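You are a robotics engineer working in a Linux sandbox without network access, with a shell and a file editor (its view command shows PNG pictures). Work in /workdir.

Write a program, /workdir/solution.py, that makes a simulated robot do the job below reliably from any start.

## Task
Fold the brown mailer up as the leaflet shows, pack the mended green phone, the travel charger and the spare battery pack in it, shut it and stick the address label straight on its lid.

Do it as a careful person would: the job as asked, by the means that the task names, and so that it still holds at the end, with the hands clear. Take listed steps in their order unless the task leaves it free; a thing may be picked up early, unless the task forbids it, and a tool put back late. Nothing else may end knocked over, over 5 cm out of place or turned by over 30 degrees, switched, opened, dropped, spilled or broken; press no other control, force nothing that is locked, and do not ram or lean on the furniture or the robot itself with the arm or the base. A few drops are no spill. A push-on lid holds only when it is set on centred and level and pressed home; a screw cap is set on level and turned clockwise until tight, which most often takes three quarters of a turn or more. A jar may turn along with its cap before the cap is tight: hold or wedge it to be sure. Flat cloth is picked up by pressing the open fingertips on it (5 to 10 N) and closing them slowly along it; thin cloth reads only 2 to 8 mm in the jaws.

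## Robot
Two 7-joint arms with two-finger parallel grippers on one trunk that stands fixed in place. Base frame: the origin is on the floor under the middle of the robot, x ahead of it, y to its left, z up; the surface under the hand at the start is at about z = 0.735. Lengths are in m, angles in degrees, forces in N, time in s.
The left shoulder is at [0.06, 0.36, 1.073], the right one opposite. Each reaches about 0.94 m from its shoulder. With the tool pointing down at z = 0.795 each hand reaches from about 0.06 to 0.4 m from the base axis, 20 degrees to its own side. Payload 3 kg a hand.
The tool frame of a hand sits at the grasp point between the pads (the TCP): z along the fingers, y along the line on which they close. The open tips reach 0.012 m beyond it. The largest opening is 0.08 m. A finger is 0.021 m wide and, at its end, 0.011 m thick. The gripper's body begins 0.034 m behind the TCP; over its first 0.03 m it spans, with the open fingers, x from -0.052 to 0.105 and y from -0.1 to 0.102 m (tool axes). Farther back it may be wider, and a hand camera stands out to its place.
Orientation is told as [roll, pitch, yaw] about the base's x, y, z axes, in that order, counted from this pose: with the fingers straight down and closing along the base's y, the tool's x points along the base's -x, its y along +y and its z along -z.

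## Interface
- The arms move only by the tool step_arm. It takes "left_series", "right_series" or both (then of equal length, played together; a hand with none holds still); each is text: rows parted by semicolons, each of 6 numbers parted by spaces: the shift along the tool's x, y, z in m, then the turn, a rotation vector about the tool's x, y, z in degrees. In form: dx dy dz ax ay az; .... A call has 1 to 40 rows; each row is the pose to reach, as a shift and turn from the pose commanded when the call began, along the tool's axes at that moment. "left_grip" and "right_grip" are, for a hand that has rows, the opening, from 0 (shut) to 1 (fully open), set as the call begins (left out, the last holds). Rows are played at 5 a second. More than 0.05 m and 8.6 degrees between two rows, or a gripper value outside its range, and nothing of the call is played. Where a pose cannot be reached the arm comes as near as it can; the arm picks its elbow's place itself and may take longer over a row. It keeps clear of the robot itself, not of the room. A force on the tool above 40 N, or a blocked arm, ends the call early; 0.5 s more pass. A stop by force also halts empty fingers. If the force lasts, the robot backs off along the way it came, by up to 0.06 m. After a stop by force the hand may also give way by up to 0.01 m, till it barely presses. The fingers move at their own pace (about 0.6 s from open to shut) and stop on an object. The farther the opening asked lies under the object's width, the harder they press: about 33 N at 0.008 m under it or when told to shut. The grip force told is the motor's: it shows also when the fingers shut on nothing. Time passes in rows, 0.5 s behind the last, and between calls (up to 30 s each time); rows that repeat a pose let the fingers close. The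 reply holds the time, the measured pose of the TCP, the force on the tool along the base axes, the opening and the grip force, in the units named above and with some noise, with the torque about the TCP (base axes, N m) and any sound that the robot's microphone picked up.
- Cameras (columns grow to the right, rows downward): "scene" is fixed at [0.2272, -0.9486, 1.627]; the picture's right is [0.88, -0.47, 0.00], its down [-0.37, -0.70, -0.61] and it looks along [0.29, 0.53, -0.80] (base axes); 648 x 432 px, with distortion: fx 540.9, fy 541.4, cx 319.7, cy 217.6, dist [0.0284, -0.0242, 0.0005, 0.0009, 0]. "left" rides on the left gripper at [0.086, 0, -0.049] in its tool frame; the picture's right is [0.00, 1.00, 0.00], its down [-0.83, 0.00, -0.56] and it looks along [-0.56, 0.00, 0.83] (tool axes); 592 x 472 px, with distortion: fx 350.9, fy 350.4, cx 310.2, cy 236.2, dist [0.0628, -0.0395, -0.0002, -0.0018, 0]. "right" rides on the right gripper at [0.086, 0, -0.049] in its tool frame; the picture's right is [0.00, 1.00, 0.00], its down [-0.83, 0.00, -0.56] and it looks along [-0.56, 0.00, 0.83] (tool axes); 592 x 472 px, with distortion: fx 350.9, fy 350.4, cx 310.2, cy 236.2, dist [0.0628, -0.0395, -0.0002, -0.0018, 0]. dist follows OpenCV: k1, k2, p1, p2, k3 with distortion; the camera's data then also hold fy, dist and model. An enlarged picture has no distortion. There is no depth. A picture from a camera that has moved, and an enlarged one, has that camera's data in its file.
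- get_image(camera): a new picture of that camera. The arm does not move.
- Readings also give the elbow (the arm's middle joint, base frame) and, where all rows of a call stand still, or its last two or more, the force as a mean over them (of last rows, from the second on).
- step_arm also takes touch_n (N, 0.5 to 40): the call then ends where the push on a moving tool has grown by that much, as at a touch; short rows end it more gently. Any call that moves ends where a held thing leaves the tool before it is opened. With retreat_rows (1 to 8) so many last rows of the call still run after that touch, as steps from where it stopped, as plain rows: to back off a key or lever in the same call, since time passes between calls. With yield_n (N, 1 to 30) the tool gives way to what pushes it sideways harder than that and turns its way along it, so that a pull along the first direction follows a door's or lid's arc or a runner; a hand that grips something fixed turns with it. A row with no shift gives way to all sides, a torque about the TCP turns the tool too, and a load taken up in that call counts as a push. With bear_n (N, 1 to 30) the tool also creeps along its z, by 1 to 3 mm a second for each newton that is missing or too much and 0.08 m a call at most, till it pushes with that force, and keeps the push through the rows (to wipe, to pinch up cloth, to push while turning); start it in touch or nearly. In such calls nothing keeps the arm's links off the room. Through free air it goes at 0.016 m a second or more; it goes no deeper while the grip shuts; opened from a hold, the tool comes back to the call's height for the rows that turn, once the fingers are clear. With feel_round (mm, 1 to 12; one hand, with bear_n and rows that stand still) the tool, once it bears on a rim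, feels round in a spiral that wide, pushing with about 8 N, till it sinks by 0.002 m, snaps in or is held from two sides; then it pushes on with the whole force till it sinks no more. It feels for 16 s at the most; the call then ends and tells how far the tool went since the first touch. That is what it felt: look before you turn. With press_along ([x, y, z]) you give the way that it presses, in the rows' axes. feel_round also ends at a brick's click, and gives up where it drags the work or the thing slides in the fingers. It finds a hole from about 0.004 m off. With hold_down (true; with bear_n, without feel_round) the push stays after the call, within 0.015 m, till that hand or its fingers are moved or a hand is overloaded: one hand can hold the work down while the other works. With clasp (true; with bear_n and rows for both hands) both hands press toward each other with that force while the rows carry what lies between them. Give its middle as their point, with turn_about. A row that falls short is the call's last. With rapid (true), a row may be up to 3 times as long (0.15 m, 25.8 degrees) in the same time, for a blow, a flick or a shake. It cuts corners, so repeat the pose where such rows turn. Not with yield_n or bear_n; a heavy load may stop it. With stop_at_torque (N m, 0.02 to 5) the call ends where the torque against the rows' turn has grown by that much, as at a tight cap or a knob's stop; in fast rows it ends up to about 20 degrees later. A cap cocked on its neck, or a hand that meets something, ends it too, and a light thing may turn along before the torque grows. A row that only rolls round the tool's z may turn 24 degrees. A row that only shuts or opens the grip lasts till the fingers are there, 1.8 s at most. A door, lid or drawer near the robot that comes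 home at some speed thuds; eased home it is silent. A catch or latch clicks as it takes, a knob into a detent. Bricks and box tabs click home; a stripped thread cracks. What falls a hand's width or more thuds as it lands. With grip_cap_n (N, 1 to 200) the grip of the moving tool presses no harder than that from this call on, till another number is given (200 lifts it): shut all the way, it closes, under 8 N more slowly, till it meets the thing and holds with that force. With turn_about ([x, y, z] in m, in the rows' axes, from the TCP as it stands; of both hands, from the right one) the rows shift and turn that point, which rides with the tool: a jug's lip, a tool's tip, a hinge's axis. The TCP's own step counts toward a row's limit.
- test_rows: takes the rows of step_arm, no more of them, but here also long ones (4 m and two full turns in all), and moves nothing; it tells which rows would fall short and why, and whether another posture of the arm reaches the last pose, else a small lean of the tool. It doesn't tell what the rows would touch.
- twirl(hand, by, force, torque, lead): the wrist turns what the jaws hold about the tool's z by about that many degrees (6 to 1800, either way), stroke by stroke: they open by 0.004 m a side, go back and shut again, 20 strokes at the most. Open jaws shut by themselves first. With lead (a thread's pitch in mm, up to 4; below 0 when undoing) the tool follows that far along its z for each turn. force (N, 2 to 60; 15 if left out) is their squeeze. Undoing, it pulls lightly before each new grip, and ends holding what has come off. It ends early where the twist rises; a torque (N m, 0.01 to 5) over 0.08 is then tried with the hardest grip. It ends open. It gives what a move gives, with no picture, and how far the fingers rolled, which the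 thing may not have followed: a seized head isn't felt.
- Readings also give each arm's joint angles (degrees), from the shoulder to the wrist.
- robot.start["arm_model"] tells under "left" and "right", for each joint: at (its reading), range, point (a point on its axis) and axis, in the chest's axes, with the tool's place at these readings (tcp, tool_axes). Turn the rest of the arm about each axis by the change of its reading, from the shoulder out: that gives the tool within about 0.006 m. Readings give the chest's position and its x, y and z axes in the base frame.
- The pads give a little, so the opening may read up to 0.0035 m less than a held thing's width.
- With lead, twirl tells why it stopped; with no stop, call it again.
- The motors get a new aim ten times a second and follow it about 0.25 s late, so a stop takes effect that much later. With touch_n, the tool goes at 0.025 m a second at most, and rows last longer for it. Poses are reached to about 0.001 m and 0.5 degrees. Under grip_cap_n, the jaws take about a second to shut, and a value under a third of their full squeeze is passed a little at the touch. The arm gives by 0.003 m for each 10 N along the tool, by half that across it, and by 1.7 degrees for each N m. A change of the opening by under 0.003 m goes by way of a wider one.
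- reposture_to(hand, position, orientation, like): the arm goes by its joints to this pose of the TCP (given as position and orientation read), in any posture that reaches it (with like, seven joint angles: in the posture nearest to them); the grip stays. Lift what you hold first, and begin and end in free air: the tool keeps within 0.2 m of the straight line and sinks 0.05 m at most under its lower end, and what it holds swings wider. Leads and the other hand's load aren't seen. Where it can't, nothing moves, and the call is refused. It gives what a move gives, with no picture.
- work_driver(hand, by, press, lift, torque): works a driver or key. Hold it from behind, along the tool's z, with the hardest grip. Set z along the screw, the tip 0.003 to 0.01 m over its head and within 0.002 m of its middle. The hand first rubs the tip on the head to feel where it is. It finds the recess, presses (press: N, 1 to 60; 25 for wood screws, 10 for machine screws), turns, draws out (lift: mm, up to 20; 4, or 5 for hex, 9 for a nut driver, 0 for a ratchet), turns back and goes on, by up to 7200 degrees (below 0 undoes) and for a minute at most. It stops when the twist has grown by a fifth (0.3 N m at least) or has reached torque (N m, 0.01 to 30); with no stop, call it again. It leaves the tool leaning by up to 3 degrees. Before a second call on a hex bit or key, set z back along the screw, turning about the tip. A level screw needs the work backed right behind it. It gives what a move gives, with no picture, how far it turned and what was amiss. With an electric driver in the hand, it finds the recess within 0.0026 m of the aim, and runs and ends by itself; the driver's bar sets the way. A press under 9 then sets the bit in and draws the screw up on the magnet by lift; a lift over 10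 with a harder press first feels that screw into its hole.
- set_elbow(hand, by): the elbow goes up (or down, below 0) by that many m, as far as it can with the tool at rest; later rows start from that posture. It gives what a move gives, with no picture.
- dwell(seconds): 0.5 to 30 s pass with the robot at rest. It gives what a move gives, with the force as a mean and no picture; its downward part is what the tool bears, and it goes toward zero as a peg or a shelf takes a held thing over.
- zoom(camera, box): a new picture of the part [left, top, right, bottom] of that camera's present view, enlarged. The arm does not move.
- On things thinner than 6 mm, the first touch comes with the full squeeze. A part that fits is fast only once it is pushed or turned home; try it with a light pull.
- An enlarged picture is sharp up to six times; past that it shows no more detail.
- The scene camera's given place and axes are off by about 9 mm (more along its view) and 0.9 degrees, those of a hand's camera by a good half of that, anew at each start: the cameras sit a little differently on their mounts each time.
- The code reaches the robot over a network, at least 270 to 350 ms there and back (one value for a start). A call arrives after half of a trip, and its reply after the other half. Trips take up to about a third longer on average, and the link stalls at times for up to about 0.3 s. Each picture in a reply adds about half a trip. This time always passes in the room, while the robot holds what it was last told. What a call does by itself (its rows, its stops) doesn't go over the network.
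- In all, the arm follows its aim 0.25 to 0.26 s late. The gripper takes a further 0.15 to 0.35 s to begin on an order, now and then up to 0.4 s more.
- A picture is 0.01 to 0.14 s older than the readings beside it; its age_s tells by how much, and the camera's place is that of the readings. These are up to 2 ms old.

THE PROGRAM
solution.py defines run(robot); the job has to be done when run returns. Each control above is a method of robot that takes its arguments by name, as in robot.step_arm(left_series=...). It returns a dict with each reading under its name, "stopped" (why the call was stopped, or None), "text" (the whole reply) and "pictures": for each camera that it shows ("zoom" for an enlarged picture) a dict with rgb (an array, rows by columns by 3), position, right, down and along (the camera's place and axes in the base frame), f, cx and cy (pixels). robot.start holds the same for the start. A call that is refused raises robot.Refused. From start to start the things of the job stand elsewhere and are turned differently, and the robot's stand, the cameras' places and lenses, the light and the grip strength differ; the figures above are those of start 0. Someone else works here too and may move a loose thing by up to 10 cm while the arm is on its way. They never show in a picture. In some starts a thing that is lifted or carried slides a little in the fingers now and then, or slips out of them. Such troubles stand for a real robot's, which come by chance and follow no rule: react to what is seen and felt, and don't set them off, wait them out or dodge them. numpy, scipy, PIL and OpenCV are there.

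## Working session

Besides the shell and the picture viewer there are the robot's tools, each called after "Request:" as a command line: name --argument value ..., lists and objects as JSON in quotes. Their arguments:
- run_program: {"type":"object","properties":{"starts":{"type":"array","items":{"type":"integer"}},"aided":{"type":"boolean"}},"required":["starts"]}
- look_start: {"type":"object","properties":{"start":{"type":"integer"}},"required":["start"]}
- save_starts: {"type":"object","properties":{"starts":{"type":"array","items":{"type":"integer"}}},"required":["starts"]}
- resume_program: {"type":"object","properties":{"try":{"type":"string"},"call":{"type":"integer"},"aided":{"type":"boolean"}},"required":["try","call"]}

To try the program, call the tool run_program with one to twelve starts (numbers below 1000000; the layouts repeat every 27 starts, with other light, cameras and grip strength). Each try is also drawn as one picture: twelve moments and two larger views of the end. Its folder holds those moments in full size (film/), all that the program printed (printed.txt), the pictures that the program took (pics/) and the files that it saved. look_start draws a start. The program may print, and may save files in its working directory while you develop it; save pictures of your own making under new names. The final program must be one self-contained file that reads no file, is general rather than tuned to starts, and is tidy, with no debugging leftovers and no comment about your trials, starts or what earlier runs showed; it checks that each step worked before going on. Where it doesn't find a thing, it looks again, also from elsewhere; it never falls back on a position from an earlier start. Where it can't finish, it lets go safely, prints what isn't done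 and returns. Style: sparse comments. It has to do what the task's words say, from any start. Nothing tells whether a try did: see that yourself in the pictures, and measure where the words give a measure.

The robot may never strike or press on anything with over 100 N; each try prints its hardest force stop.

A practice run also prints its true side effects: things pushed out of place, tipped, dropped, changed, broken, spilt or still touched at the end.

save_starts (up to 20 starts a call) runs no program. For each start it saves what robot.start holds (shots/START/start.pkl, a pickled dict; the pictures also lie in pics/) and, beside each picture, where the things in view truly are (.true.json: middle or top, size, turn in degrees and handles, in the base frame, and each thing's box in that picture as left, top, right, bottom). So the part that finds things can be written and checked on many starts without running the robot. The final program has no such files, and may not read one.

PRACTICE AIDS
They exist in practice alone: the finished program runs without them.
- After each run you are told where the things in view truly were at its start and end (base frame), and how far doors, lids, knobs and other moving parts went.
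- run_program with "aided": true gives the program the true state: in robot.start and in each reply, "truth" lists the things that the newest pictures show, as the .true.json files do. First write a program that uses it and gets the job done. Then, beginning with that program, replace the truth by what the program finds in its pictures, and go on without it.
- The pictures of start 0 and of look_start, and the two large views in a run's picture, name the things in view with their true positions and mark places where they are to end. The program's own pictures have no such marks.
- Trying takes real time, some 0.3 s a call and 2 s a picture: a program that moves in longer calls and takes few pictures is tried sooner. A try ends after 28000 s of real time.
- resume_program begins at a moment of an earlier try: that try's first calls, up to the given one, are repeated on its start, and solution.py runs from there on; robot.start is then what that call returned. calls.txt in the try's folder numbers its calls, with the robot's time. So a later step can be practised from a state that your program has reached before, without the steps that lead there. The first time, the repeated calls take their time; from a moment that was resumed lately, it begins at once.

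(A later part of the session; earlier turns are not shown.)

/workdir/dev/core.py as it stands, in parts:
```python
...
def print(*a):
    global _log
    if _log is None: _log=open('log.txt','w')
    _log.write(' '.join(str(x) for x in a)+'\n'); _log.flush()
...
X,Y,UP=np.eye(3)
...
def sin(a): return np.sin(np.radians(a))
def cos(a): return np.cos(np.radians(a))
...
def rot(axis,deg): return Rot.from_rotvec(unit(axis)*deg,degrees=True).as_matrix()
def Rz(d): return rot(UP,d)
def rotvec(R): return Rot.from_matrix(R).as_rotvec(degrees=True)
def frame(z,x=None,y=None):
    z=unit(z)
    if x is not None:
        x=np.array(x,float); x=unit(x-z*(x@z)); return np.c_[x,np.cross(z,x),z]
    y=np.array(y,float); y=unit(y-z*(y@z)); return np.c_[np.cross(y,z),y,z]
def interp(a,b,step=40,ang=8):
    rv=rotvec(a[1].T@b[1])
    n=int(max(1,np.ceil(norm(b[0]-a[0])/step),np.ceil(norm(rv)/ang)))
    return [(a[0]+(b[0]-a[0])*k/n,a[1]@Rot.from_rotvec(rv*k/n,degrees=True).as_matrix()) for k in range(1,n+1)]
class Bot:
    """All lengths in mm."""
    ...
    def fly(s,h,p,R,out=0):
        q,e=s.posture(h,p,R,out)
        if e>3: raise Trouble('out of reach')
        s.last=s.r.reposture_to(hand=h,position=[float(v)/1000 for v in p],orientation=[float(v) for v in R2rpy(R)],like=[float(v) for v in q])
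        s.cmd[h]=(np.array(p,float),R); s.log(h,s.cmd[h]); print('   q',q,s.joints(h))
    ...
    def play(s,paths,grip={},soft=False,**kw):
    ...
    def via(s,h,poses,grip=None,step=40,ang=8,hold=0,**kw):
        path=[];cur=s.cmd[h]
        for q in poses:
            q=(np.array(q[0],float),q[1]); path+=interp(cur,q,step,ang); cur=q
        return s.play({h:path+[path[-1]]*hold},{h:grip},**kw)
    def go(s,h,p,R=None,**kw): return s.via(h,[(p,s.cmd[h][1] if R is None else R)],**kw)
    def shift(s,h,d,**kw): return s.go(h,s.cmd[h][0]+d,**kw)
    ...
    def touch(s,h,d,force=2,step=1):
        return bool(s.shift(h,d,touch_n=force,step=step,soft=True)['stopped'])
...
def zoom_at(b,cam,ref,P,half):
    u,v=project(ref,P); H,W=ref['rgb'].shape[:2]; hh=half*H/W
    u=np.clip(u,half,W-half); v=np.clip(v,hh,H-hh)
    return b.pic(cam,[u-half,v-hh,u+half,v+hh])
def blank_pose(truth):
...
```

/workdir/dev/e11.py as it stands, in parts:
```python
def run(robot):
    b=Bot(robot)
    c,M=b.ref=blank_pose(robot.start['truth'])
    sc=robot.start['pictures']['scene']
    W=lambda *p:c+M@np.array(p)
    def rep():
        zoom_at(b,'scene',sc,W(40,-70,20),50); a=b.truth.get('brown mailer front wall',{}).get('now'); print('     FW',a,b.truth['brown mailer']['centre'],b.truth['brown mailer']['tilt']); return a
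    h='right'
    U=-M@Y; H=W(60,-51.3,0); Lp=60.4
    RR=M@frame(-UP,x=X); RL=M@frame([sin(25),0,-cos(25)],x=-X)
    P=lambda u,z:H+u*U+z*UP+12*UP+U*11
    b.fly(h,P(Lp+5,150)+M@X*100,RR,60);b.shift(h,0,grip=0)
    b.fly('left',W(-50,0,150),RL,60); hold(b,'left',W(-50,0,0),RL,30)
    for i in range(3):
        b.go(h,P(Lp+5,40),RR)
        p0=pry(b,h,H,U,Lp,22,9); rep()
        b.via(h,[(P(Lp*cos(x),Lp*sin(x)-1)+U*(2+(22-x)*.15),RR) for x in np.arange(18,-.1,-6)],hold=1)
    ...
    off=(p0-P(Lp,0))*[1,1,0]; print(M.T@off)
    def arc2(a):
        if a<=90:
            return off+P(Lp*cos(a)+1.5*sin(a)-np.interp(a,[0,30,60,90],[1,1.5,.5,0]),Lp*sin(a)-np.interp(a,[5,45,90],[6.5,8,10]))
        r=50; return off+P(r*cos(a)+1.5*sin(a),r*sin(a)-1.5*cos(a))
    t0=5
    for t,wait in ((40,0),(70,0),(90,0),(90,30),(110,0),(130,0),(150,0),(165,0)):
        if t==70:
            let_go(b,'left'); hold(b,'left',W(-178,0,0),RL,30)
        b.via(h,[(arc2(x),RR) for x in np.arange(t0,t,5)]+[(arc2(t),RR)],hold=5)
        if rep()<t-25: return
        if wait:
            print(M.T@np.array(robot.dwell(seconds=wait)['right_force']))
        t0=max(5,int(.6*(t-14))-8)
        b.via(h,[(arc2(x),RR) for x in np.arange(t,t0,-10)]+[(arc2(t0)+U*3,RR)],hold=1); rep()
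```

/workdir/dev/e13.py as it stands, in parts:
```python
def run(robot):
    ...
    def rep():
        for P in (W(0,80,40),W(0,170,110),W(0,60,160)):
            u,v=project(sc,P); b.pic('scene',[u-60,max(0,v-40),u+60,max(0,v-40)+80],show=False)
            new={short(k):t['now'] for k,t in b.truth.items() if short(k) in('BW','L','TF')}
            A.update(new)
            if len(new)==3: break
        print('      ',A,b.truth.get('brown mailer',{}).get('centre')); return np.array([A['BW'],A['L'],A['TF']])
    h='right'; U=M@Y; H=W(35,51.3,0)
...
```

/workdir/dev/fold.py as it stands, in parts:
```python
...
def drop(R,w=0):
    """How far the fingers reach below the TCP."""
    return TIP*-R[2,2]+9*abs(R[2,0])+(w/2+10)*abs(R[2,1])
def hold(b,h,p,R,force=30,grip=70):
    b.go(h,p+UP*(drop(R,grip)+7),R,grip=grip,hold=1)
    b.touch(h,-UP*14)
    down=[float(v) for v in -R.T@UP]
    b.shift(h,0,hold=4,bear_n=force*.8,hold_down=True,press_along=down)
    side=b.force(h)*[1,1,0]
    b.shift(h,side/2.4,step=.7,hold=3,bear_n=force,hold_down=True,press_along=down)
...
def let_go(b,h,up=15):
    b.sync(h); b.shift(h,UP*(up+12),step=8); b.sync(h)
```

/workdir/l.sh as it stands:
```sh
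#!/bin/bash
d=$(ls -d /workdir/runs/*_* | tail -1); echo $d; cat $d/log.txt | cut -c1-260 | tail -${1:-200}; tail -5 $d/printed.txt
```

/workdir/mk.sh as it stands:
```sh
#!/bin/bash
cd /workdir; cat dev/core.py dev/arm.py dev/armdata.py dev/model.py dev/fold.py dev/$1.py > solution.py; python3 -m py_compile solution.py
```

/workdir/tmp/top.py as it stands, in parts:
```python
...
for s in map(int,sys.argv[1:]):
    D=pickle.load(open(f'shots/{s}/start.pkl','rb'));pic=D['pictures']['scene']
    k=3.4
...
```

View /workdir/tmp/leaf1.png

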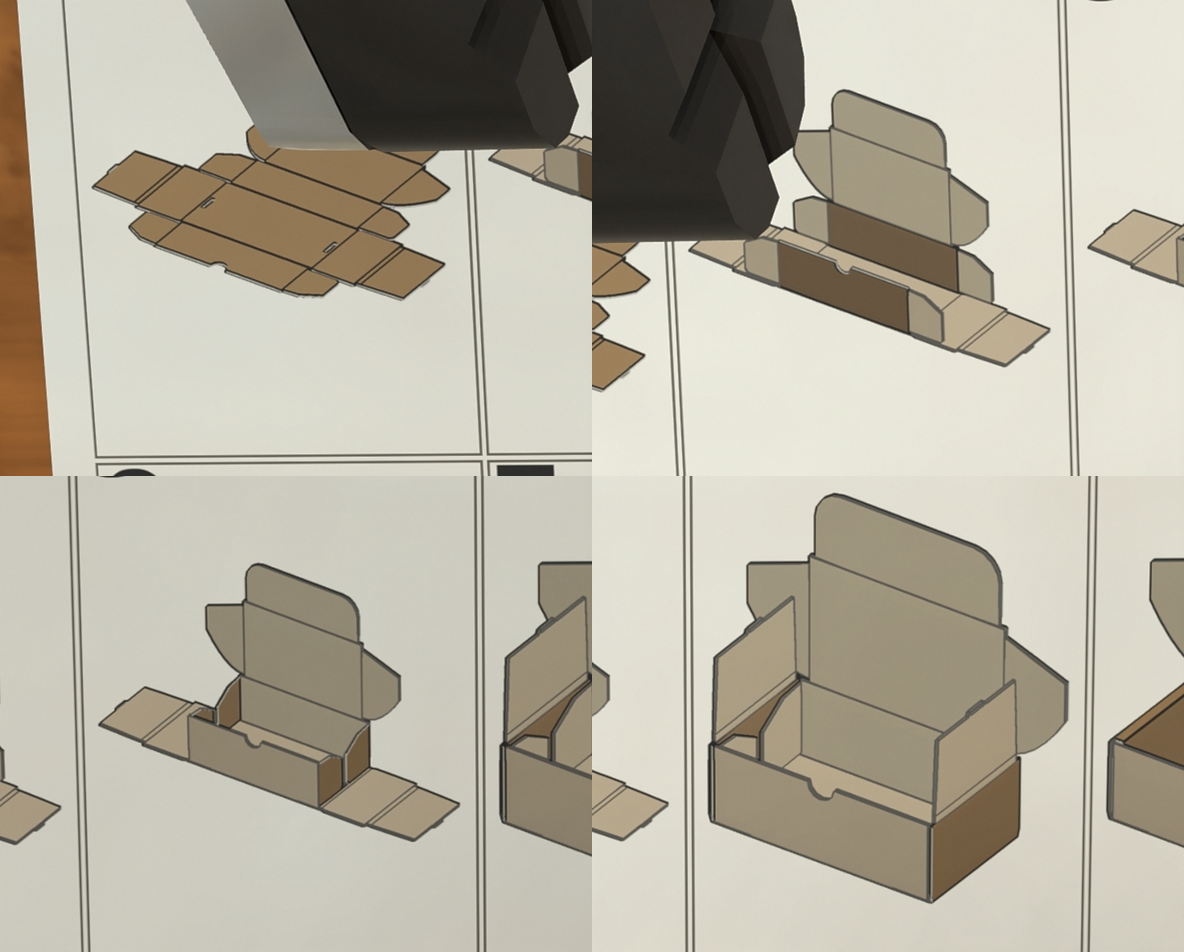

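View /workdir/tmp/leaf2.png

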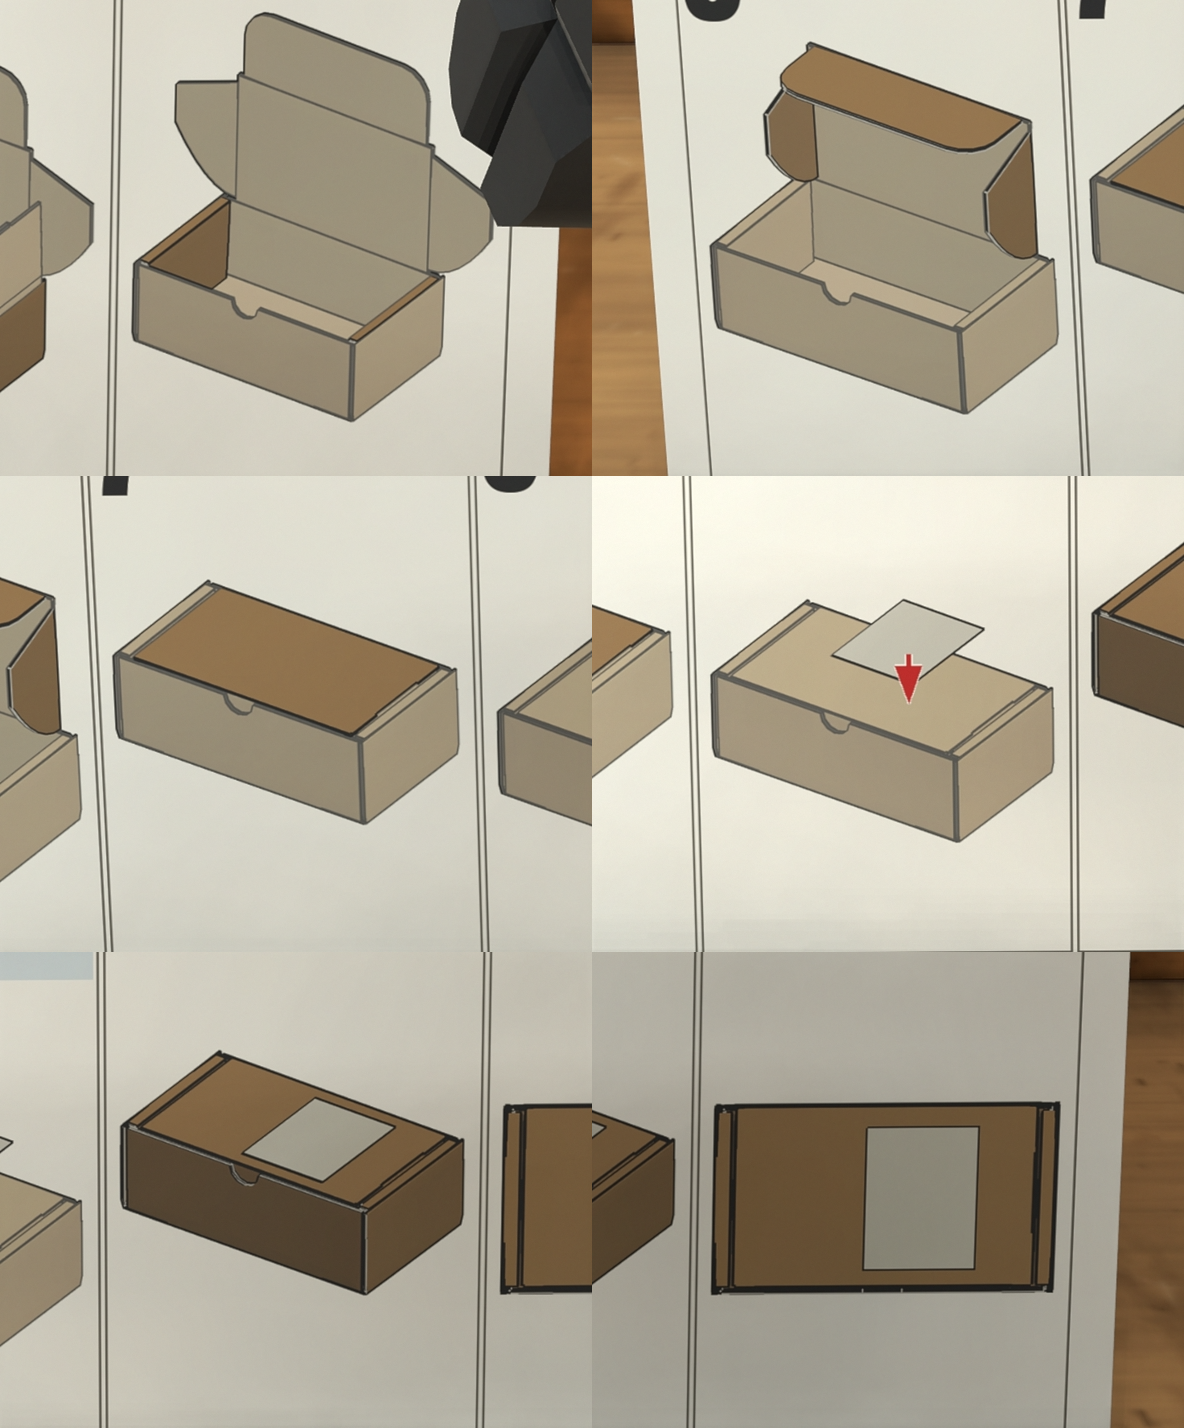

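```bash
cd /workdir && cat > dev/e14.py <<'E'
def run(robot):
    b=Bot(robot)
    c,M=b.ref=blank_pose(robot.start['truth'])
    sc=robot.start['pictures']['scene']
    W=lambda *p:c+M@np.array(p)
    def rep():
        zoom_at(b,'scene',sc,W(20,-60,20),50); a=b.truth.get('brown mailer front wall',{}).get('now'); print('     FW',a,b.truth['brown mailer']['centre'],b.truth['brown mailer']['tilt']); return a
    h='left'; g='right'
    U=-M@Y; H=W(-60,-51.3,0); Lp=60.4
    RP=M@rot(X,3.5)@frame(-UP,x=-X); RH=M@frame([-sin(25),0,-cos(25)],x=X)
    s=np.sign(RP[:,1]@U); off=RP@np.array([0,s*40,12])
    P=lambda u,z:H+u*U+z*UP-off
    b.fly(h,P(Lp+5,150)-M@X*60,RP,60)
    b.fly(g,W(55,0,150),RH,60); hold(b,g,W(55,0,0),RH,30)
    along=[float(v) for v in -RP.T@U]
    for i in range(3):
        b.go(h,P(Lp+4,40),RP,grip=80)
        b.go(h,P(Lp+4,4),RP,hold=1)
        b.touch(h,-UP*10); b.shift(h,UP*.5)
        b.touch(h,-U*12,3,1)
        b.shift(h,0,hold=5,bear_n=8,press_along=along)
        p0=b.cmd[h][0]
        rows=[(p0+U*Lp*(cos(a)-1)+UP*Lp*sin(a),RP) for a in np.r_[0,.5,1.2,np.arange(2.5,30.1,1.5)]]
        b.play({h:rows},bear_n=8,press_along=along); rep()
        b.via(h,[(P(Lp*cos(x),Lp*sin(x)+1)+U*(2+(30-x)*.15),RP) for x in np.arange(24,-.1,-6)],hold=1)
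        if rep()>3: break
    d=(p0-P(Lp,0))*[1,1,0]; print(M.T@d)
    def arc2(a):
        if a<=90:
            return d+P(Lp*cos(a)+1.5*sin(a)-np.interp(a,[0,30,60,90],[1,1.5,.5,0]),Lp*sin(a)-np.interp(a,[8,45,90],[7,8,10]))
        r=50; return d+P(r*cos(a)+1.5*sin(a),r*sin(a)-1.5*cos(a))
    t0=8
    for t,wait in ((45,0),(70,0),(90,0),(90,30),(110,0),(130,0),(150,0),(168,0)):
        if t==70:
            let_go(b,g); hold(b,g,W(178,0,0),RH,30)
        b.via(h,[(arc2(x),RP) for x in np.arange(t0,t,5)]+[(arc2(t),RP)],hold=5)
        if rep()<t-25: return
        if wait:
            print(M.T@np.array(robot.dwell(seconds=wait)[h+'_force']))
        t0=max(8,int(.6*(t-14))-8)
        b.via(h,[(arc2(x),RP) for x in np.arange(t,t0,-10)]+[(arc2(t0)+U*3,RP)],hold=1); a=rep()
    b.shift(h,UP*60)
    Pi=lambda u,z:H+u*U+z*UP-RP@np.array([0,-s*40,12])
    back=lambda a:Pi(50*cos(a)-1.5*sin(a),50*sin(a)+1.5*cos(a))
    for t in(60,35,10):
        b.go(h,back(a+15)+UP*50); b.go(h,back(a+15))
        b.via(h,[(back(x),RP) for x in np.arange(a+10,t,-5)]+[(back(t),RP)],hold=5); rep()
        b.via(h,[(back(x),RP) for x in np.arange(t,a+10,10)],hold=1); a=rep(); b.shift(h,UP*50)
E
./mk.sh e14
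```

```text
(no output)
```

Request:
run_program --starts '[8]' --aided true

```text
start 8: the program crashed; ended at 17 s after 7 calls; force stops 0; side effects: pk box is still touched; picture: runs/040_start8/film.png
truly, at the start (base frame, m): brown mailer middle [0.47, -0.364, 0.738], turned -102.0 degrees; mended green phone middle [0.41, -0.639, 0.743], turned 100.0 degrees; brown mailer inside top [0.474, -0.364, 0.74], turned -102.0 degrees; travel charger middle [0.517, -0.763, 0.745], turned -76.0 degrees; spare battery pack middle [0.721, -0.733, 0.743], turned 151.0 degrees; address label middle [0.539, -0.03, 0.81], turned -92.0 degrees; label feeder middle [0.582, -0.031, 0.772], turned -92.0 degrees; pressure plate middle [0.655, 0.12, 0.749], turned -90.0 degrees; brown mailer right wall top middle [0.437, -0.518, 0.738], turned to -0.0 degrees (shut 90.0, open 0.0); brown mailer right outer wall middle [0.444, -0.485, 0.738], turned to -0.0 degrees (shut 90.0, open 0.0); brown mailer right inner wall middle [0.43, -0.55, 0.738], turned to -0.0 degrees (shut 90.0, open 0.0); brown mailer right back ear middle [0.526, -0.49, 0.738], turned to 0.0 degrees (shut 90.0, open 0.0); thumb nut middle [0.515, 0.105, 0.744], turned 90.0 degrees; brown mailer right front ear middle [0.368, -0.457, 0.738], turned to -0.0 degrees (shut 90.0, open 0.0); brown mailer right lid wing middle [0.607, -0.499, 0.738], turned to 0.0 degrees (shut 90.0, open 0.0); brown mailer left inner wall middle [0.51, -0.177, 0.738], turned to -0.0 degrees (shut 90.0, open 0.0)
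truly, at the end (base frame, m): brown mailer middle [0.47, -0.364, 0.738], turned -102.0 degrees; mended green phone middle [0.41, -0.639, 0.743], turned 100.0 degrees; brown mailer inside top [0.474, -0.364, 0.74], turned -102.0 degrees; travel charger middle [0.517, -0.763, 0.745], turned -76.0 degrees; spare battery pack middle [0.721, -0.733, 0.743], turned 151.0 degrees; address label middle [0.539, -0.03, 0.81], turned -92.0 degrees; brown mailer right outer wall middle [0.444, -0.485, 0.738], turned to 0.0 degrees (shut 90.0, open 0.0); brown mailer left front ear middle [0.415, -0.237, 0.739], turned to 0.0 degrees (shut 90.0, open 0.0); brown mailer front wall middle [0.39, -0.347, 0.738], turned to 0.0 degrees (shut 90.0, open 0.0); brown mailer back wall middle [0.551, -0.381, 0.738], turned to 0.0 degrees (shut 90.0, open 0.0); brown mailer right front ear middle [0.368, -0.457, 0.739], turned to 0.0 degrees (shut 90.0, open 0.0); brown mailer right back ear middle [0.526, -0.49, 0.738], turned to 0.0 degrees (shut 90.0, open 0.0); brown mailer right wall top middle [0.437, -0.518, 0.739], turned to -0.0 degrees (shut 90.0, open 0.0); brown mailer left outer wall middle [0.496, -0.242, 0.738], turned to -0.0 degrees (shut 90.0, open 0.0); brown mailer left wall top middle [0.503, -0.209, 0.739], turned to -0.0 degrees (shut 90.0, open 0.0); brown mailer right inner wall middle [0.43, -0.55, 0.739], turned to -0.0 degrees (shut 90.0, open 0.0)
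truly, parts that move: brown mailer right wall top turns from 90 (shut) to 0 (open) degrees: -0 at the start, -0 to -0 on the way, -0 at the end; brown mailer right outer wall turns from 90 (shut) to 0 (open) degrees: -0 at the start, -0 to -0 on the way, 0 at the end; brown mailer right inner wall turns from 90 (shut) to 0 (open) degrees: -0 at the start, -0 to -0 on the way, -0 at the end; brown mailer right back ear turns from 90 (shut) to 0 (open) degrees: 0 at the start, 0 to 0 on the way, 0 at the end; brown mailer right front ear turns from 90 (shut) to 0 (open) degrees: -0 at the start, -0 to -0 on the way, 0 at the end; brown mailer right lid wing turns from 90 (shut) to 0 (open) degrees: 0 at the start, 0 to 0 on the way, 0 at the end; brown mailer left inner wall turns from 90 (shut) to 0 (open) degrees: -0 at the start, -0 to -0 on the way, -0 at the end; brown mailer left front ear turns from 90 (shut) to 0 (open) degrees: -0 at the start, -0 to -0 on the way, 0 at the end
Traceback (most recent call last):
  File "solution.py", line 275, in run
    b.go(h,P(Lp+4,40),RP,grip=80)
    ~~~~^^^^^^^^^^^^^^^^^^^^^^^^^
  File "solution.py", line 98, in go
    def go(s,h,p,R=None,**kw): return s.via(h,[(p,s.cmd[h][1] if R is None else R)],**kw)
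                                      ~~~~~^^^^^^^^^^^^^^^^^^^^^^^^^^^^^^^^^^^^^^^^^^^^^^
  File "solution.py", line 97, in via
    return s.play({h:path+[path[-1]]*hold},{h:grip},**kw)
           ~~~~~~^^^^^^^^^^^^^^^^^^^^^^^^^^^^^^^^^^^^^^^^
  File "solution.py", line 88, in play
    if not soft: raise Trouble('out of reach')
                 ^^^^^^^^^^^^^^^^^^^^^^^^^^^^^
<run_path>.Trouble: out of reach
```

```bash
cd /workdir && ./l.sh | grep -v "pic #" | cut -c1-170
```

```text
/workdir/runs/040_start8
#2 t=2 l [-119.6  -77.   164.6] err [0.4 0.5 0.2] 0.2 F [0.1 0.  0.3] w 80.0 g 117 
   q [ 34.5  38.3  29.2  94.4 -26.1  51.5 -27.7] [ 35.3  38.2  28.3  94.2 -25.3  51.5 -28.1]
#3 t=6 r [ 54.6  -0.1 150.4] err [-0.4 -0.1  0.4] 0.3 F [-0.4 -0.5  0.4] w 80.0 g 67 
   q [-118.1   11.2  102.1  154.    26.5   32.8 -116.5] [-116.3   14.4   99.6  154.7   20.8   31.1 -112.1]
#4 t=8 r [54.4 -0.  21.6] err [-0.6 -0.  -0.1] 0.3 F [-0.7 -0.   0.8] w 69.9 g 58 
#5 t=11 r [54.5 -0.4 16.9] err [-0.5 -0.4  9.2] 0.2 F [0.1 0.4 1.2] w 69.9 g 57 touch
#6 t=13 r [54.5 -0.3 16.4] err [-0.5 -0.3 -0.5] 0.2 F [-2.4 -3.2 21.2] w 70.0 g 56 
#7 t=15 r [54.5 -0.3 16.2] err [ 0.5  1.  -0.2] 0.3 F [-1.8 -2.2 29.5] w 70.0 g 56 
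#8 t=16 l [-67.9 -77.4  67.3] err [-7.9 -0.9 12.9] 0.1 F [ 0.  -1.  -0.5] w 80.0 g 19 left hand out of reach, approached as far as the arm can: row 4 (row 4: the arm woul
[array([ 43.5,  54. ,  24. ,  80.9, -29.3,  49. , -24.6]), array([ -65.4,   33.5,   44.3,  150.8,    8.2,    9.9, -111.3])]
           ~~~~~~^^^^^^^^^^^^^^^^^^^^^^^^^^^^^^^^^^^^^^^^
  File "solution.py", line 88, in play
    if not soft: raise Trouble('out of reach')
                 ^^^^^^^^^^^^^^^^^^^^^^^^^^^^^
<run_path>.Trouble: out of reach
```

```bash
cd /workdir && cat > dev/e15.py <<'E'
def run(robot):
    b=Bot(robot)
    sc=robot.start['pictures']['scene']
    c,M=blank_pose(robot.start['truth'])
    def where():
        zoom_at(b,'scene',sc,c,110); return blank_pose(list(b.truth.values()))
    h='right'
    b.shift('left',Y*200)
    first=True
    for F,tilt,side,w,d,turn in((3,0,0,80,(60,0),0),(8,0,0,80,(0,-50),0),(4,0,0,80,(0,0),-30),(10,0,0,80,(0,0),30),(5,25,0,80,(0,30),-20),(5,0,6,80,(20,20),0),(15,0,0,80,(0,0),-20)):
        R=M@frame([0,sin(tilt),-cos(tilt)],x=Y)@rot(X,side); p=c+UP*(drop(R,w)+7)
        if first: b.fly(h,p+UP*120,R,40); first=False
        b.go(h,p+UP*10,R,grip=w); b.go(h,p,R,hold=1)
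        b.touch(h,-UP*14,1.5)
        down=[float(v) for v in -R.T@UP]
        b.shift(h,0,hold=4,bear_n=F,press_along=down)
        p0=b.cmd[h][0]
        b.via(h,[(p0+np.r_[d,0],Rz(turn)@R)],step=6,ang=3,hold=1,bear_n=F,press_along=down)
        let_go(b,h,10)
        c1,M1=where(); print('   CASE',F,tilt,side,d,turn,'->',c1-c,rotvec(M1@M.T)[2]); c,M=c1,M1
E
./mk.sh e15
```

```text
(no output)
```

Request:
run_program --starts '[8]' --aided true

```text
start 8: the program crashed; ended at 15 s after 7 calls; force stops 1, the hardest at 40 N; side effects: pk box is still touched; picture: runs/041_start8/film.png
truly, at the start (base frame, m): brown mailer middle [0.47, -0.364, 0.738], turned -102.0 degrees; mended green phone middle [0.41, -0.639, 0.743], turned 100.0 degrees; brown mailer inside top [0.474, -0.364, 0.74], turned -102.0 degrees; travel charger middle [0.517, -0.763, 0.745], turned -76.0 degrees; spare battery pack middle [0.721, -0.733, 0.743], turned 151.0 degrees; address label middle [0.539, -0.03, 0.81], turned -92.0 degrees; label feeder middle [0.582, -0.031, 0.772], turned -92.0 degrees; pressure plate middle [0.655, 0.12, 0.749], turned -90.0 degrees; brown mailer right wall top middle [0.437, -0.518, 0.738], turned to -0.0 degrees (shut 90.0, open 0.0); brown mailer right outer wall middle [0.444, -0.485, 0.738], turned to -0.0 degrees (shut 90.0, open 0.0); brown mailer right inner wall middle [0.43, -0.55, 0.738], turned to -0.0 degrees (shut 90.0, open 0.0); brown mailer right back ear middle [0.526, -0.49, 0.738], turned to 0.0 degrees (shut 90.0, open 0.0); thumb nut middle [0.515, 0.105, 0.744], turned 90.0 degrees; brown mailer right front ear middle [0.368, -0.457, 0.738], turned to -0.0 degrees (shut 90.0, open 0.0); brown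 mailer right lid wing middle [0.607, -0.499, 0.738], turned to 0.0 degrees (shut 90.0, open 0.0); brown mailer left inner wall middle [0.51, -0.177, 0.738], turned to -0.0 degrees (shut 90.0, open 0.0)
truly, at the end (base frame, m): brown mailer middle [0.47, -0.363, 0.738], turned -102.0 degrees; mended green phone middle [0.41, -0.639, 0.743], turned 100.0 degrees; brown mailer inside top [0.474, -0.364, 0.74], turned -102.0 degrees; travel charger middle [0.517, -0.763, 0.745], turned -76.0 degrees; spare battery pack middle [0.721, -0.733, 0.743], turned 151.0 degrees; address label middle [0.539, -0.03, 0.81], turned -92.0 degrees; brown mailer back wall middle [0.551, -0.381, 0.739], turned to 0.0 degrees (shut 90.0, open 0.0); brown mailer front wall middle [0.39, -0.346, 0.739], turned to 0.0 degrees (shut 90.0, open 0.0); brown mailer left outer wall middle [0.496, -0.242, 0.739], turned to 0.0 degrees (shut 90.0, open 0.0); brown mailer right outer wall middle [0.444, -0.485, 0.739], turned to 0.0 degrees (shut 90.0, open 0.0); brown mailer left back ear middle [0.573, -0.27, 0.739], turned to 0.0 degrees (shut 90.0, open 0.0); brown mailer right back ear middle [0.526, -0.49, 0.739], turned to 0.0 degrees (shut 90.0, open 0.0); brown mailer left front ear middle [0.415, -0.237, 0.739], turned to 0.0 degrees (shut 90.0, open 0.0); brown mailer right front ear middle [0.368, -0.457, 0.739], turned to 0.0 degrees (shut 90.0, open 0.0); brown mailer right wall top middle [0.437, -0.518, 0.739], turned to -0.0 degrees (shut 90.0, open 0.0); brown mailer lid middle [0.629, -0.397, 0.739], turned to 0.0 degrees (shut 90.0, open 0.0)
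truly, parts that move: brown mailer right wall top turns from 90 (shut) to 0 (open) degrees: -0 at the start, -0 to -0 on the way, -0 at the end; brown mailer right outer wall turns from 90 (shut) to 0 (open) degrees: -0 at the start, -0 to -0 on the way, 0 at the end; brown mailer right inner wall turns from 90 (shut) to 0 (open) degrees: -0 at the start, -0 to -0 on the way, -0 at the end; brown mailer right back ear turns from 90 (shut) to 0 (open) degrees: 0 at the start, 0 to 0 on the way, 0 at the end; brown mailer right front ear turns from 90 (shut) to 0 (open) degrees: -0 at the start, -0 to -0 on the way, 0 at the end; brown mailer right lid wing turns from 90 (shut) to 0 (open) degrees: 0 at the start, 0 to 0 on the way, 0 at the end; brown mailer left inner wall turns from 90 (shut) to 0 (open) degrees: -0 at the start, -0 to -0 on the way, -0 at the end; brown mailer front wall turns from 90 (shut) to 0 (open) degrees: 0 at the start, 0 to 0 on the way, 0 at the end
Traceback (most recent call last):
  File "solution.py", line 276, in run
    b.via(h,[(p0+np.r_[d,0],Rz(turn)@R)],step=6,ang=3,hold=1,bear_n=F,press_along=down)
    ~~~~~^^^^^^^^^^^^^^^^^^^^^^^^^^^^^^^^^^^^^^^^^^^^^^^^^^^^^^^^^^^^^^^^^^^^^^^^^^^^^^
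  File "solution.py", line 97, in via
    return s.play({h:path+[path[-1]]*hold},{h:grip},**kw)
           ~~~~~~^^^^^^^^^^^^^^^^^^^^^^^^^^^^^^^^^^^^^^^^
  File "solution.py", line 90, in play
    if not soft and 'as much as was asked' not in s.last['text']: raise Trouble(s.last['stopped'])
                                                                  ^^^^^^^^^^^^^^^^^^^^^^^^^^^^^^^^
<run_path>.Trouble: stopped in row 2 (right hand): the force on the tool passed its limit at 40 N (the readings are from after the stop); the commanded pose is now the measured one
```

```bash
cd /workdir && ./l.sh | grep -v "pic #" | grep -B3 CASE | cut -c1-150
```

```text
(no output)
```

```bash
cd /workdir && ./l.sh | cut -c1-200; tail -4 runs/041_start8/calls.txt | cut -c1-400
```

```text
/workdir/runs/041_start8
#2 t=2 l [ 641.3  172.8 1024.6] err [-0.7 -0.1 -0.8] 0.2 F [-0.1 -0.3  0.3] w 80.0 g 443 
#3 t=6 r [ 470.5 -363.2  877.5] err [0.2 0.3 0. ] 0.2 F [ 0.2 -0.2  0.4] w 80.0 g 378 
   q [-100.1    7.4   96.7  154.   -16.    27.7 -157. ] [ -97.2   10.3   93.   153.6  -21.6   28.9 -153.1]
#4 t=8 r [ 469.8 -363.   767.8] err [-0.5  0.5  0.3] 0.1 F [-0.9  0.6  0.4] w 80.0 g 416 
#5 t=9 r [ 470.5 -363.3  758. ] err [0.2 0.2 0.5] 0.1 F [ 0.3  0.6 -0.2] w 80.0 g 419 
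#6 t=11 r [ 470.  -363.5  752.3] err [-0.3 -0.   8.8] 0.1 F [-0.5  0.  -0.1] w 80.0 g 421 touch
#7 t=13 r [ 470.1 -363.5  752.1] err [-0.2 -0.  -0.2] 0.1 F [-0.7 -0.4  3.2] w 80.0 g 421 
#8 t=15 r [ 473.5 -363.9  752.1] err [-56.8  -0.4   0. ] 0.1 F [-0.1 -0.1  2.3] w 80.0 g 421 stopped in row 2 (right hand): the force on the tool passed its limit at 40 N (the readings are from after 
           ~~~~~~^^^^^^^^^^^^^^^^^^^^^^^^^^^^^^^^^^^^^^^^
  File "solution.py", line 90, in play
    if not soft and 'as much as was asked' not in s.last['text']: raise Trouble(s.last['stopped'])
                                                                  ^^^^^^^^^^^^^^^^^^^^^^^^^^^^^^^^
<run_path>.Trouble: stopped in row 2 (right hand): the force on the tool passed its limit at 40 N (the readings are from after the stop); the commanded pose is now the measured one
4 9.0 s step_arm
5 11.4 s step_arm
6 13.3 s step_arm
7 14.6 s step_arm
```

```bash
cd /workdir && python3 - <<'E'
s=open('dev/e15.py').read()
s=s.replace("((3,0,0,80,(60,0),0),(8,0,0,80,(0,-50),0),(4,0,0,80,(0,0),-30),(10,0,0,80,(0,0),30),(5,25,0,80,(0,30),-20),(5,0,6,80,(20,20),0),(15,0,0,80,(0,0),-20))",
"((3,0,0,80,(30,0),0),(8,0,0,80,(30,0),0),(4,20,0,80,(30,0),0),(4,-20,0,80,(30,0),0),(4,0,0,80,(0,0),20),(4,20,0,80,(0,0),20),(4,0,12,80,(0,30),0),(4,0,0,80,(-30,0),0))")
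s=s.replace("step=6,ang=3,hold=1,bear_n=F","step=1.5,ang=1.5,hold=1,soft=True,bear_n=F")
open('dev/e15.py','w').write(s)
E
./mk.sh e15
```

```text
(no output)
```

Request:
run_program --starts '[8]' --aided true

```text
start 8: the program ran to its end; ended at 116 s after 58 calls; force stops 1, the hardest at 40 N; side effects: none; picture: runs/042_start8/film.png
truly, at the start (base frame, m): brown mailer middle [0.47, -0.364, 0.738], turned -102.0 degrees; mended green phone middle [0.41, -0.639, 0.743], turned 100.0 degrees; brown mailer inside top [0.474, -0.364, 0.74], turned -102.0 degrees; travel charger middle [0.517, -0.763, 0.745], turned -76.0 degrees; spare battery pack middle [0.721, -0.733, 0.743], turned 151.0 degrees; address label middle [0.539, -0.03, 0.81], turned -92.0 degrees; label feeder middle [0.582, -0.031, 0.772], turned -92.0 degrees; pressure plate middle [0.655, 0.12, 0.749], turned -90.0 degrees; brown mailer right wall top middle [0.437, -0.518, 0.738], turned to -0.0 degrees (shut 90.0, open 0.0); brown mailer right outer wall middle [0.444, -0.485, 0.738], turned to -0.0 degrees (shut 90.0, open 0.0); brown mailer right inner wall middle [0.43, -0.55, 0.738], turned to -0.0 degrees (shut 90.0, open 0.0); brown mailer right back ear middle [0.526, -0.49, 0.738], turned to 0.0 degrees (shut 90.0, open 0.0); thumb nut middle [0.515, 0.105, 0.744], turned 90.0 degrees; brown mailer right front ear middle [0.368, -0.457, 0.738], turned to -0.0 degrees (shut 90.0, open 0.0); brown mailer right lid wing middle [0.607, -0.499, 0.738], turned to 0.0 degrees (shut 90.0, open 0.0); brown mailer left inner wall middle [0.51, -0.177, 0.738], turned to -0.0 degrees (shut 90.0, open 0.0)
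truly, at the end (base frame, m): brown mailer middle [0.471, -0.354, 0.739], turned -102.0 degrees; mended green phone middle [0.41, -0.639, 0.743], turned 100.0 degrees; brown mailer inside top [0.475, -0.355, 0.74], turned -102.0 degrees; travel charger middle [0.517, -0.763, 0.745], turned -76.0 degrees; spare battery pack middle [0.721, -0.733, 0.743], turned 151.0 degrees; address label middle [0.539, -0.03, 0.81], turned -92.0 degrees; brown mailer front wall middle [0.392, -0.337, 0.739], turned to 0.1 degrees (shut 90.0, open 0.0); brown mailer back wall middle [0.552, -0.372, 0.739], turned to -0.0 degrees (shut 90.0, open 0.0); brown mailer right front ear middle [0.369, -0.447, 0.739], turned to 0.0 degrees (shut 90.0, open 0.0); brown mailer right outer wall middle [0.445, -0.475, 0.739], turned to 0.0 degrees (shut 90.0, open 0.0); brown mailer left front ear middle [0.417, -0.227, 0.739], turned to 0.0 degrees (shut 90.0, open 0.0); brown mailer left outer wall middle [0.498, -0.233, 0.739], turned to 0.0 degrees (shut 90.0, open 0.0); brown mailer right back ear middle [0.526, -0.481, 0.739], turned to 0.0 degrees (shut 90.0, open 0.0); brown mailer right wall top middle [0.438, -0.509, 0.739], turned to -0.0 degrees (shut 90.0, open 0.0); brown mailer left back ear middle [0.574, -0.262, 0.739], turned to 0.0 degrees (shut 90.0, open 0.0); brown mailer right inner wall middle [0.431, -0.541, 0.739], turned to -0.0 degrees (shut 90.0, open 0.0)
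truly, parts that move: brown mailer right wall top turns from 90 (shut) to 0 (open) degrees: -0 at the start, -0 to -0 on the way, -0 at the end; brown mailer right outer wall turns from 90 (shut) to 0 (open) degrees: -0 at the start, -0 to 0.2 on the way, 0 at the end; brown mailer right inner wall turns from 90 (shut) to 0 (open) degrees: -0 at the start, -0 to -0 on the way, -0 at the end; brown mailer right back ear turns from 90 (shut) to 0 (open) degrees: 0 at the start, 0 to 0 on the way, 0 at the end; brown mailer right front ear turns from 90 (shut) to 0 (open) degrees: -0 at the start, -0 to -0 on the way, 0 at the end; brown mailer right lid wing turns from 90 (shut) to 0 (open) degrees: 0 at the start, 0 to 0 on the way, 0 at the end; brown mailer left inner wall turns from 90 (shut) to 0 (open) degrees: -0 at the start, -0 to -0 on the way, -0 at the end; brown mailer front wall turns from 90 (shut) to 0 (open) degrees: 0 at the start, 0 to 0.1 on the way, 0.1 at the end
```

```bash
cd /workdir && ./l.sh | grep -v "pic #" | grep -B2 CASE | cut -c1-150
```

```text
#8 t=18 r [ 500.3 -364.1  751.9] err [ 0.  -0.6 -0.1] 0.2 F [0.3 0.4 1.1] w 80.0 g 412 
#9 t=20 r [ 500.1 -363.5  773.2] err [-0.2  0.6 -0.7] 0.1 F [ 0.5  0.2 -0.7] w 80.0 g 404 
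   CASE 3 0 0 (30, 0) 0 -> [ 1.2 -0.   0. ] 0.004100420850467851
--
#15 t=29 r [ 473.6 -364.   751.9] err [-27.9  -0.5   0.1] 0.2 F [ 0.7  0.3 -0.2] w 80.0 g 421 stopped in row 4 (right hand): the force on the tool pas
#16 t=31 r [ 473.3 -364.7  773.8] err [-0.3 -0.7 -0.1] 0.1 F [-0.3  0.3 -0.3] w 80.0 g 413 
   CASE 8 0 0 (30, 0) 0 -> [0.1 0.1 0. ] -0.01640209362157271
--
#22 t=43 r [ 501.7 -362.6  754.8] err [0.2 0.9 0.1] 0.2 F [-2.7  0.4  4. ] w 80.0 g 420 
#23 t=45 r [ 502.5 -362.7  776.2] err [ 0.8 -0.1 -0.6] 0.1 F [ 0.1 -0.6  0. ] w 80.0 g 410 
   CASE 4 20 0 (30, 0) 0 -> [2.7 0.1 0. ] -0.21103332035253683
--
#29 t=58 r [ 503.4 -363.4  754.7] err [-0.8 -0.   0.1] 0.2 F [-2.2  0.8  3.5] w 80.0 g 397 
#30 t=60 r [ 504.1 -362.9  776. ] err [ 0.7  0.5 -0.7] 0.1 F [-0.8 -0.1  0.1] w 80.0 g 391 
   CASE 4 -20 0 (30, 0) 0 -> [2.  0.1 0. ] 0.10719063511886537
--
#36 t=71 r [ 476.3 -363.1  752. ] err [0.  0.2 0. ] 0.2 F [0.  1.3 3.5] w 80.0 g 420 
#37 t=73 r [ 475.4 -364.9  772.7] err [-0.9 -1.8 -1.3] 0.1 F [-1.1 -0.5 -0.2] w 80.0 g 418 
   CASE 4 0 0 (0, 0) 20 -> [-0.5  0.   0. ] 0.16554020917758508
--
#43 t=85 r [ 475.8 -362.   754.8] err [0.1 1.3 0.1] 0.3 F [-2.3  0.6  3.6] w 79.9 g 448 
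#44 t=86 r [ 476.4 -362.7  775.3] err [ 0.6 -0.7 -1.5] 0.1 F [-0.2  0.2  0. ] w 80.0 g 439 
   CASE 4 20 0 (0, 0) 20 -> [0.  0.1 0. ] 0.13036093661273834
--
#50 t=100 r [ 475.6 -333.1  762.1] err [-0.1  0.1  0.1] 0.4 F [ 1.2 -2.2  2.5] w 79.9 g 352 
#51 t=101 r [ 475.7 -332.7  783.5] err [ 0.1  0.4 -0.6] 0.4 F [ 1.4  0.3 -0.7] w 79.9 g 352 
   CASE 4 0 12 (0, 30) 0 -> [0.4 8.4 0. ] -0.48602853191018436
--
#57 t=114 r [ 446.4 -355.4  752. ] err [ 0.3 -0.6 -0.2] 0.5 F [ 2.1 -0.5  3.1] w 79.9 g 316 
#58 t=115 r [ 445.7 -355.7  772.7] err [-0.7 -0.3 -1.3] 0.2 F [ 0.3 -1.  -0.3] w 79.9 g 315 
   CASE 4 0 0 (-30, 0) 0 -> [-4.9  0.6  0. ] -0.011522967637404026
```

```bash
cd /workdir && python3 - <<'E'
s=open('dev/e14.py').read()
s=s.replace("H=W(-60,-51.3,0)","H=W(60,-51.3,0)").replace("frame(-UP,x=-X); RH=M@frame([-sin(25),0,-cos(25)],x=X)","frame(-UP,x=X); RH=M@frame([sin(25),0,-cos(25)],x=-X)")
s=s.replace("-M@X*60,RP","+M@X*40,RP").replace("W(55,0,","W(-55,0,").replace("W(178,0,0)","W(-178,0,0)").replace("W(20,-60,20),50","W(0,-60,20),45")
open('dev/e14.py','w').write(s)
E
./mk.sh e14
```

```text
(no output)
```

Request:
run_program --starts '[7]' --aided true

```text
start 7: the program crashed; ended at 16 s after 7 calls; force stops 0; side effects: pk box is still touched; picture: runs/043_start7/film.png
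truly, at the start (base frame, m): brown mailer middle [0.547, -0.282, 0.738], turned 132.0 degrees; mended green phone middle [0.558, -0.632, 0.743], turned 1.0 degrees; brown mailer inside top [0.544, -0.285, 0.74], turned 132.0 degrees; travel charger middle [0.399, -0.657, 0.745], turned 134.0 degrees; spare battery pack middle [0.644, -0.739, 0.743], turned 92.0 degrees; address label middle [0.466, 0.021, 0.81], turned -95.0 degrees; brown mailer right front ear middle [0.533, -0.145, 0.738], turned to -0.0 degrees (shut 90.0, open 0.0); label feeder middle [0.509, 0.017, 0.772], turned -95.0 degrees; brown mailer front wall middle [0.608, -0.228, 0.738], turned to 0.0 degrees (shut 90.0, open 0.0); brown mailer left lid wing middle [0.495, -0.468, 0.738], turned to 0.0 degrees (shut 90.0, open 0.0); brown mailer right outer wall middle [0.465, -0.189, 0.738], turned to -0.0 degrees (shut 90.0, open 0.0); brown mailer tuck flap middle [0.368, -0.441, 0.738], turned to -0.0 degrees (shut 90.0, open 0.0); brown mailer right wall top middle [0.442, -0.164, 0.738], turned to -0.0 degrees (shut 90.0, open 0.0); brown mailer lid middle [0.425, -0.39, 0.738], turned to -0.0 degrees (shut 90.0, open 0.0); brown mailer right inner wall middle [0.421, -0.139, 0.738], turned to -0.0 degrees (shut 90.0, open 0.0); brown mailer left back ear middle [0.561, -0.42, 0.738], turned to 0.0 degrees (shut 90.0, open 0.0)
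truly, at the end (base frame, m): brown mailer middle [0.547, -0.282, 0.738], turned 132.0 degrees; mended green phone middle [0.558, -0.632, 0.743], turned 1.0 degrees; brown mailer inside top [0.544, -0.285, 0.74], turned 132.0 degrees; travel charger middle [0.399, -0.657, 0.745], turned 134.0 degrees; spare battery pack middle [0.644, -0.739, 0.743], turned 92.0 degrees; address label middle [0.466, 0.021, 0.81], turned -95.0 degrees; brown mailer left outer wall middle [0.629, -0.375, 0.738], turned to 0.0 degrees (shut 90.0, open 0.0); brown mailer left back ear middle [0.561, -0.42, 0.738], turned to 0.0 degrees (shut 90.0, open 0.0); brown mailer left front ear middle [0.682, -0.313, 0.739], turned to 0.0 degrees (shut 90.0, open 0.0); brown mailer front wall middle [0.608, -0.228, 0.739], turned to 0.0 degrees (shut 90.0, open 0.0); brown mailer back wall middle [0.486, -0.337, 0.738], turned to 0.0 degrees (shut 90.0, open 0.0); brown mailer left wall top middle [0.652, -0.4, 0.739], turned to -0.0 degrees (shut 90.0, open 0.0); brown mailer left inner wall middle [0.674, -0.425, 0.739], turned to -0.0 degrees (shut 90.0, open 0.0); brown mailer right front ear middle [0.533, -0.145, 0.739], turned to -0.0 degrees (shut 90.0, open 0.0); brown mailer right outer wall middle [0.465, -0.189, 0.738], turned to -0.0 degrees (shut 90.0, open 0.0); brown mailer left lid wing middle [0.495, -0.468, 0.739], turned to 0.0 degrees (shut 90.0, open 0.0)
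truly, parts that move: brown mailer right front ear turns from 90 (shut) to 0 (open) degrees: -0 at the start, -0 to -0 on the way, -0 at the end; brown mailer front wall turns from 90 (shut) to 0 (open) degrees: 0 at the start, 0 to 0 on the way, 0 at the end; brown mailer left lid wing turns from 90 (shut) to 0 (open) degrees: 0 at the start, 0 to 0 on the way, 0 at the end; brown mailer right outer wall turns from 90 (shut) to 0 (open) degrees: -0 at the start, -0 to -0 on the way, -0 at the end; brown mailer tuck flap turns from 90 (shut) to 0 (open) degrees: -0 at the start, -0 to -0 on the way, -0 at the end; brown mailer right wall top turns from 90 (shut) to 0 (open) degrees: -0 at the start, -0 to -0 on the way, -0 at the end; brown mailer lid turns from 90 (shut) to 0 (open) degrees: -0 at the start, -0 to -0 on the way, -0 at the end; brown mailer right inner wall turns from 90 (shut) to 0 (open) degrees: -0 at the start, -0 to -0 on the way, -0 at the end
Traceback (most recent call last):
  File "solution.py", line 275, in run
    b.go(h,P(Lp+4,40),RP,grip=80)
    ~~~~^^^^^^^^^^^^^^^^^^^^^^^^^
  File "solution.py", line 98, in go
    def go(s,h,p,R=None,**kw): return s.via(h,[(p,s.cmd[h][1] if R is None else R)],**kw)
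                                      ~~~~~^^^^^^^^^^^^^^^^^^^^^^^^^^^^^^^^^^^^^^^^^^^^^^
  File "solution.py", line 97, in via
    return s.play({h:path+[path[-1]]*hold},{h:grip},**kw)
           ~~~~~~^^^^^^^^^^^^^^^^^^^^^^^^^^^^^^^^^^^^^^^^
  File "solution.py", line 88, in play
    if not soft: raise Trouble('out of reach')
                 ^^^^^^^^^^^^^^^^^^^^^^^^^^^^^
<run_path>.Trouble: out of reach
```

```bash
cd /workdir && ./l.sh | grep -v "pic #" | cut -c1-150
```

```text
/workdir/runs/043_start7
#2 t=2 l [ 99.9 -77.8 164.5] err [-0.1 -0.2  0.1] 0.2 F [-0.1  0.6  0.5] w 80.0 g 178 
   q [ 22.9  41.8  29.5  88.4 -19.1  55.4   8.5] [ 22.8  41.9  29.6  88.3 -19.4  55.4   8.4]
#3 t=6 r [-55.   -0.2 149.5] err [-0.  -0.2 -0.5] 0.2 F [-0.4 -0.4 -0.4] w 79.9 g 65 
   q [ -34.9   24.1   35.1  119.4    5.7   57.8 -135.6] [ -34.3   24.    34.4  119.4    6.3   57.6 -136. ]
#4 t=8 r [-52.8   2.6  24.3] err [2.2 2.6 2.6] 0.0 F [-0.1 -0.3  0.3] w 70.0 g 56 
#5 t=10 r [-55.9   0.5  16.7] err [-0.9  0.5  9. ] 0.0 F [ 0.2 -0.6 -1.2] w 70.0 g 59 touch
#6 t=12 r [-56.    0.2  16.2] err [-1.   0.2 -0.5] 0.2 F [ 5.1  6.2 20.7] w 70.0 g 59 
#7 t=14 r [-56.1   0.4  16.4] err [-3.2 -2.2  0.2] 0.6 F [ 2.2  2.6 29.6] w 70.0 g 58 
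#8 t=16 l [ 91.7 -75.8 143.2] err [31.7  0.7 88.8] 0.0 F [ 0.1  1.1 -0.5] w 80.0 g 50 left hand out of reach, approached as far as the arm can: row 1 
[array([ 24.3,  45.3,  28.5,  85.7, -20.1,  54.7,   8.8]), array([ -28.8,   40.7,   27.8,  117.2,   -1.4,   43.5, -134.7])]
           ~~~~~~^^^^^^^^^^^^^^^^^^^^^^^^^^^^^^^^^^^^^^^^
  File "solution.py", line 88, in play
    if not soft: raise Trouble('out of reach')
                 ^^^^^^^^^^^^^^^^^^^^^^^^^^^^^
<run_path>.Trouble: out of reach
```

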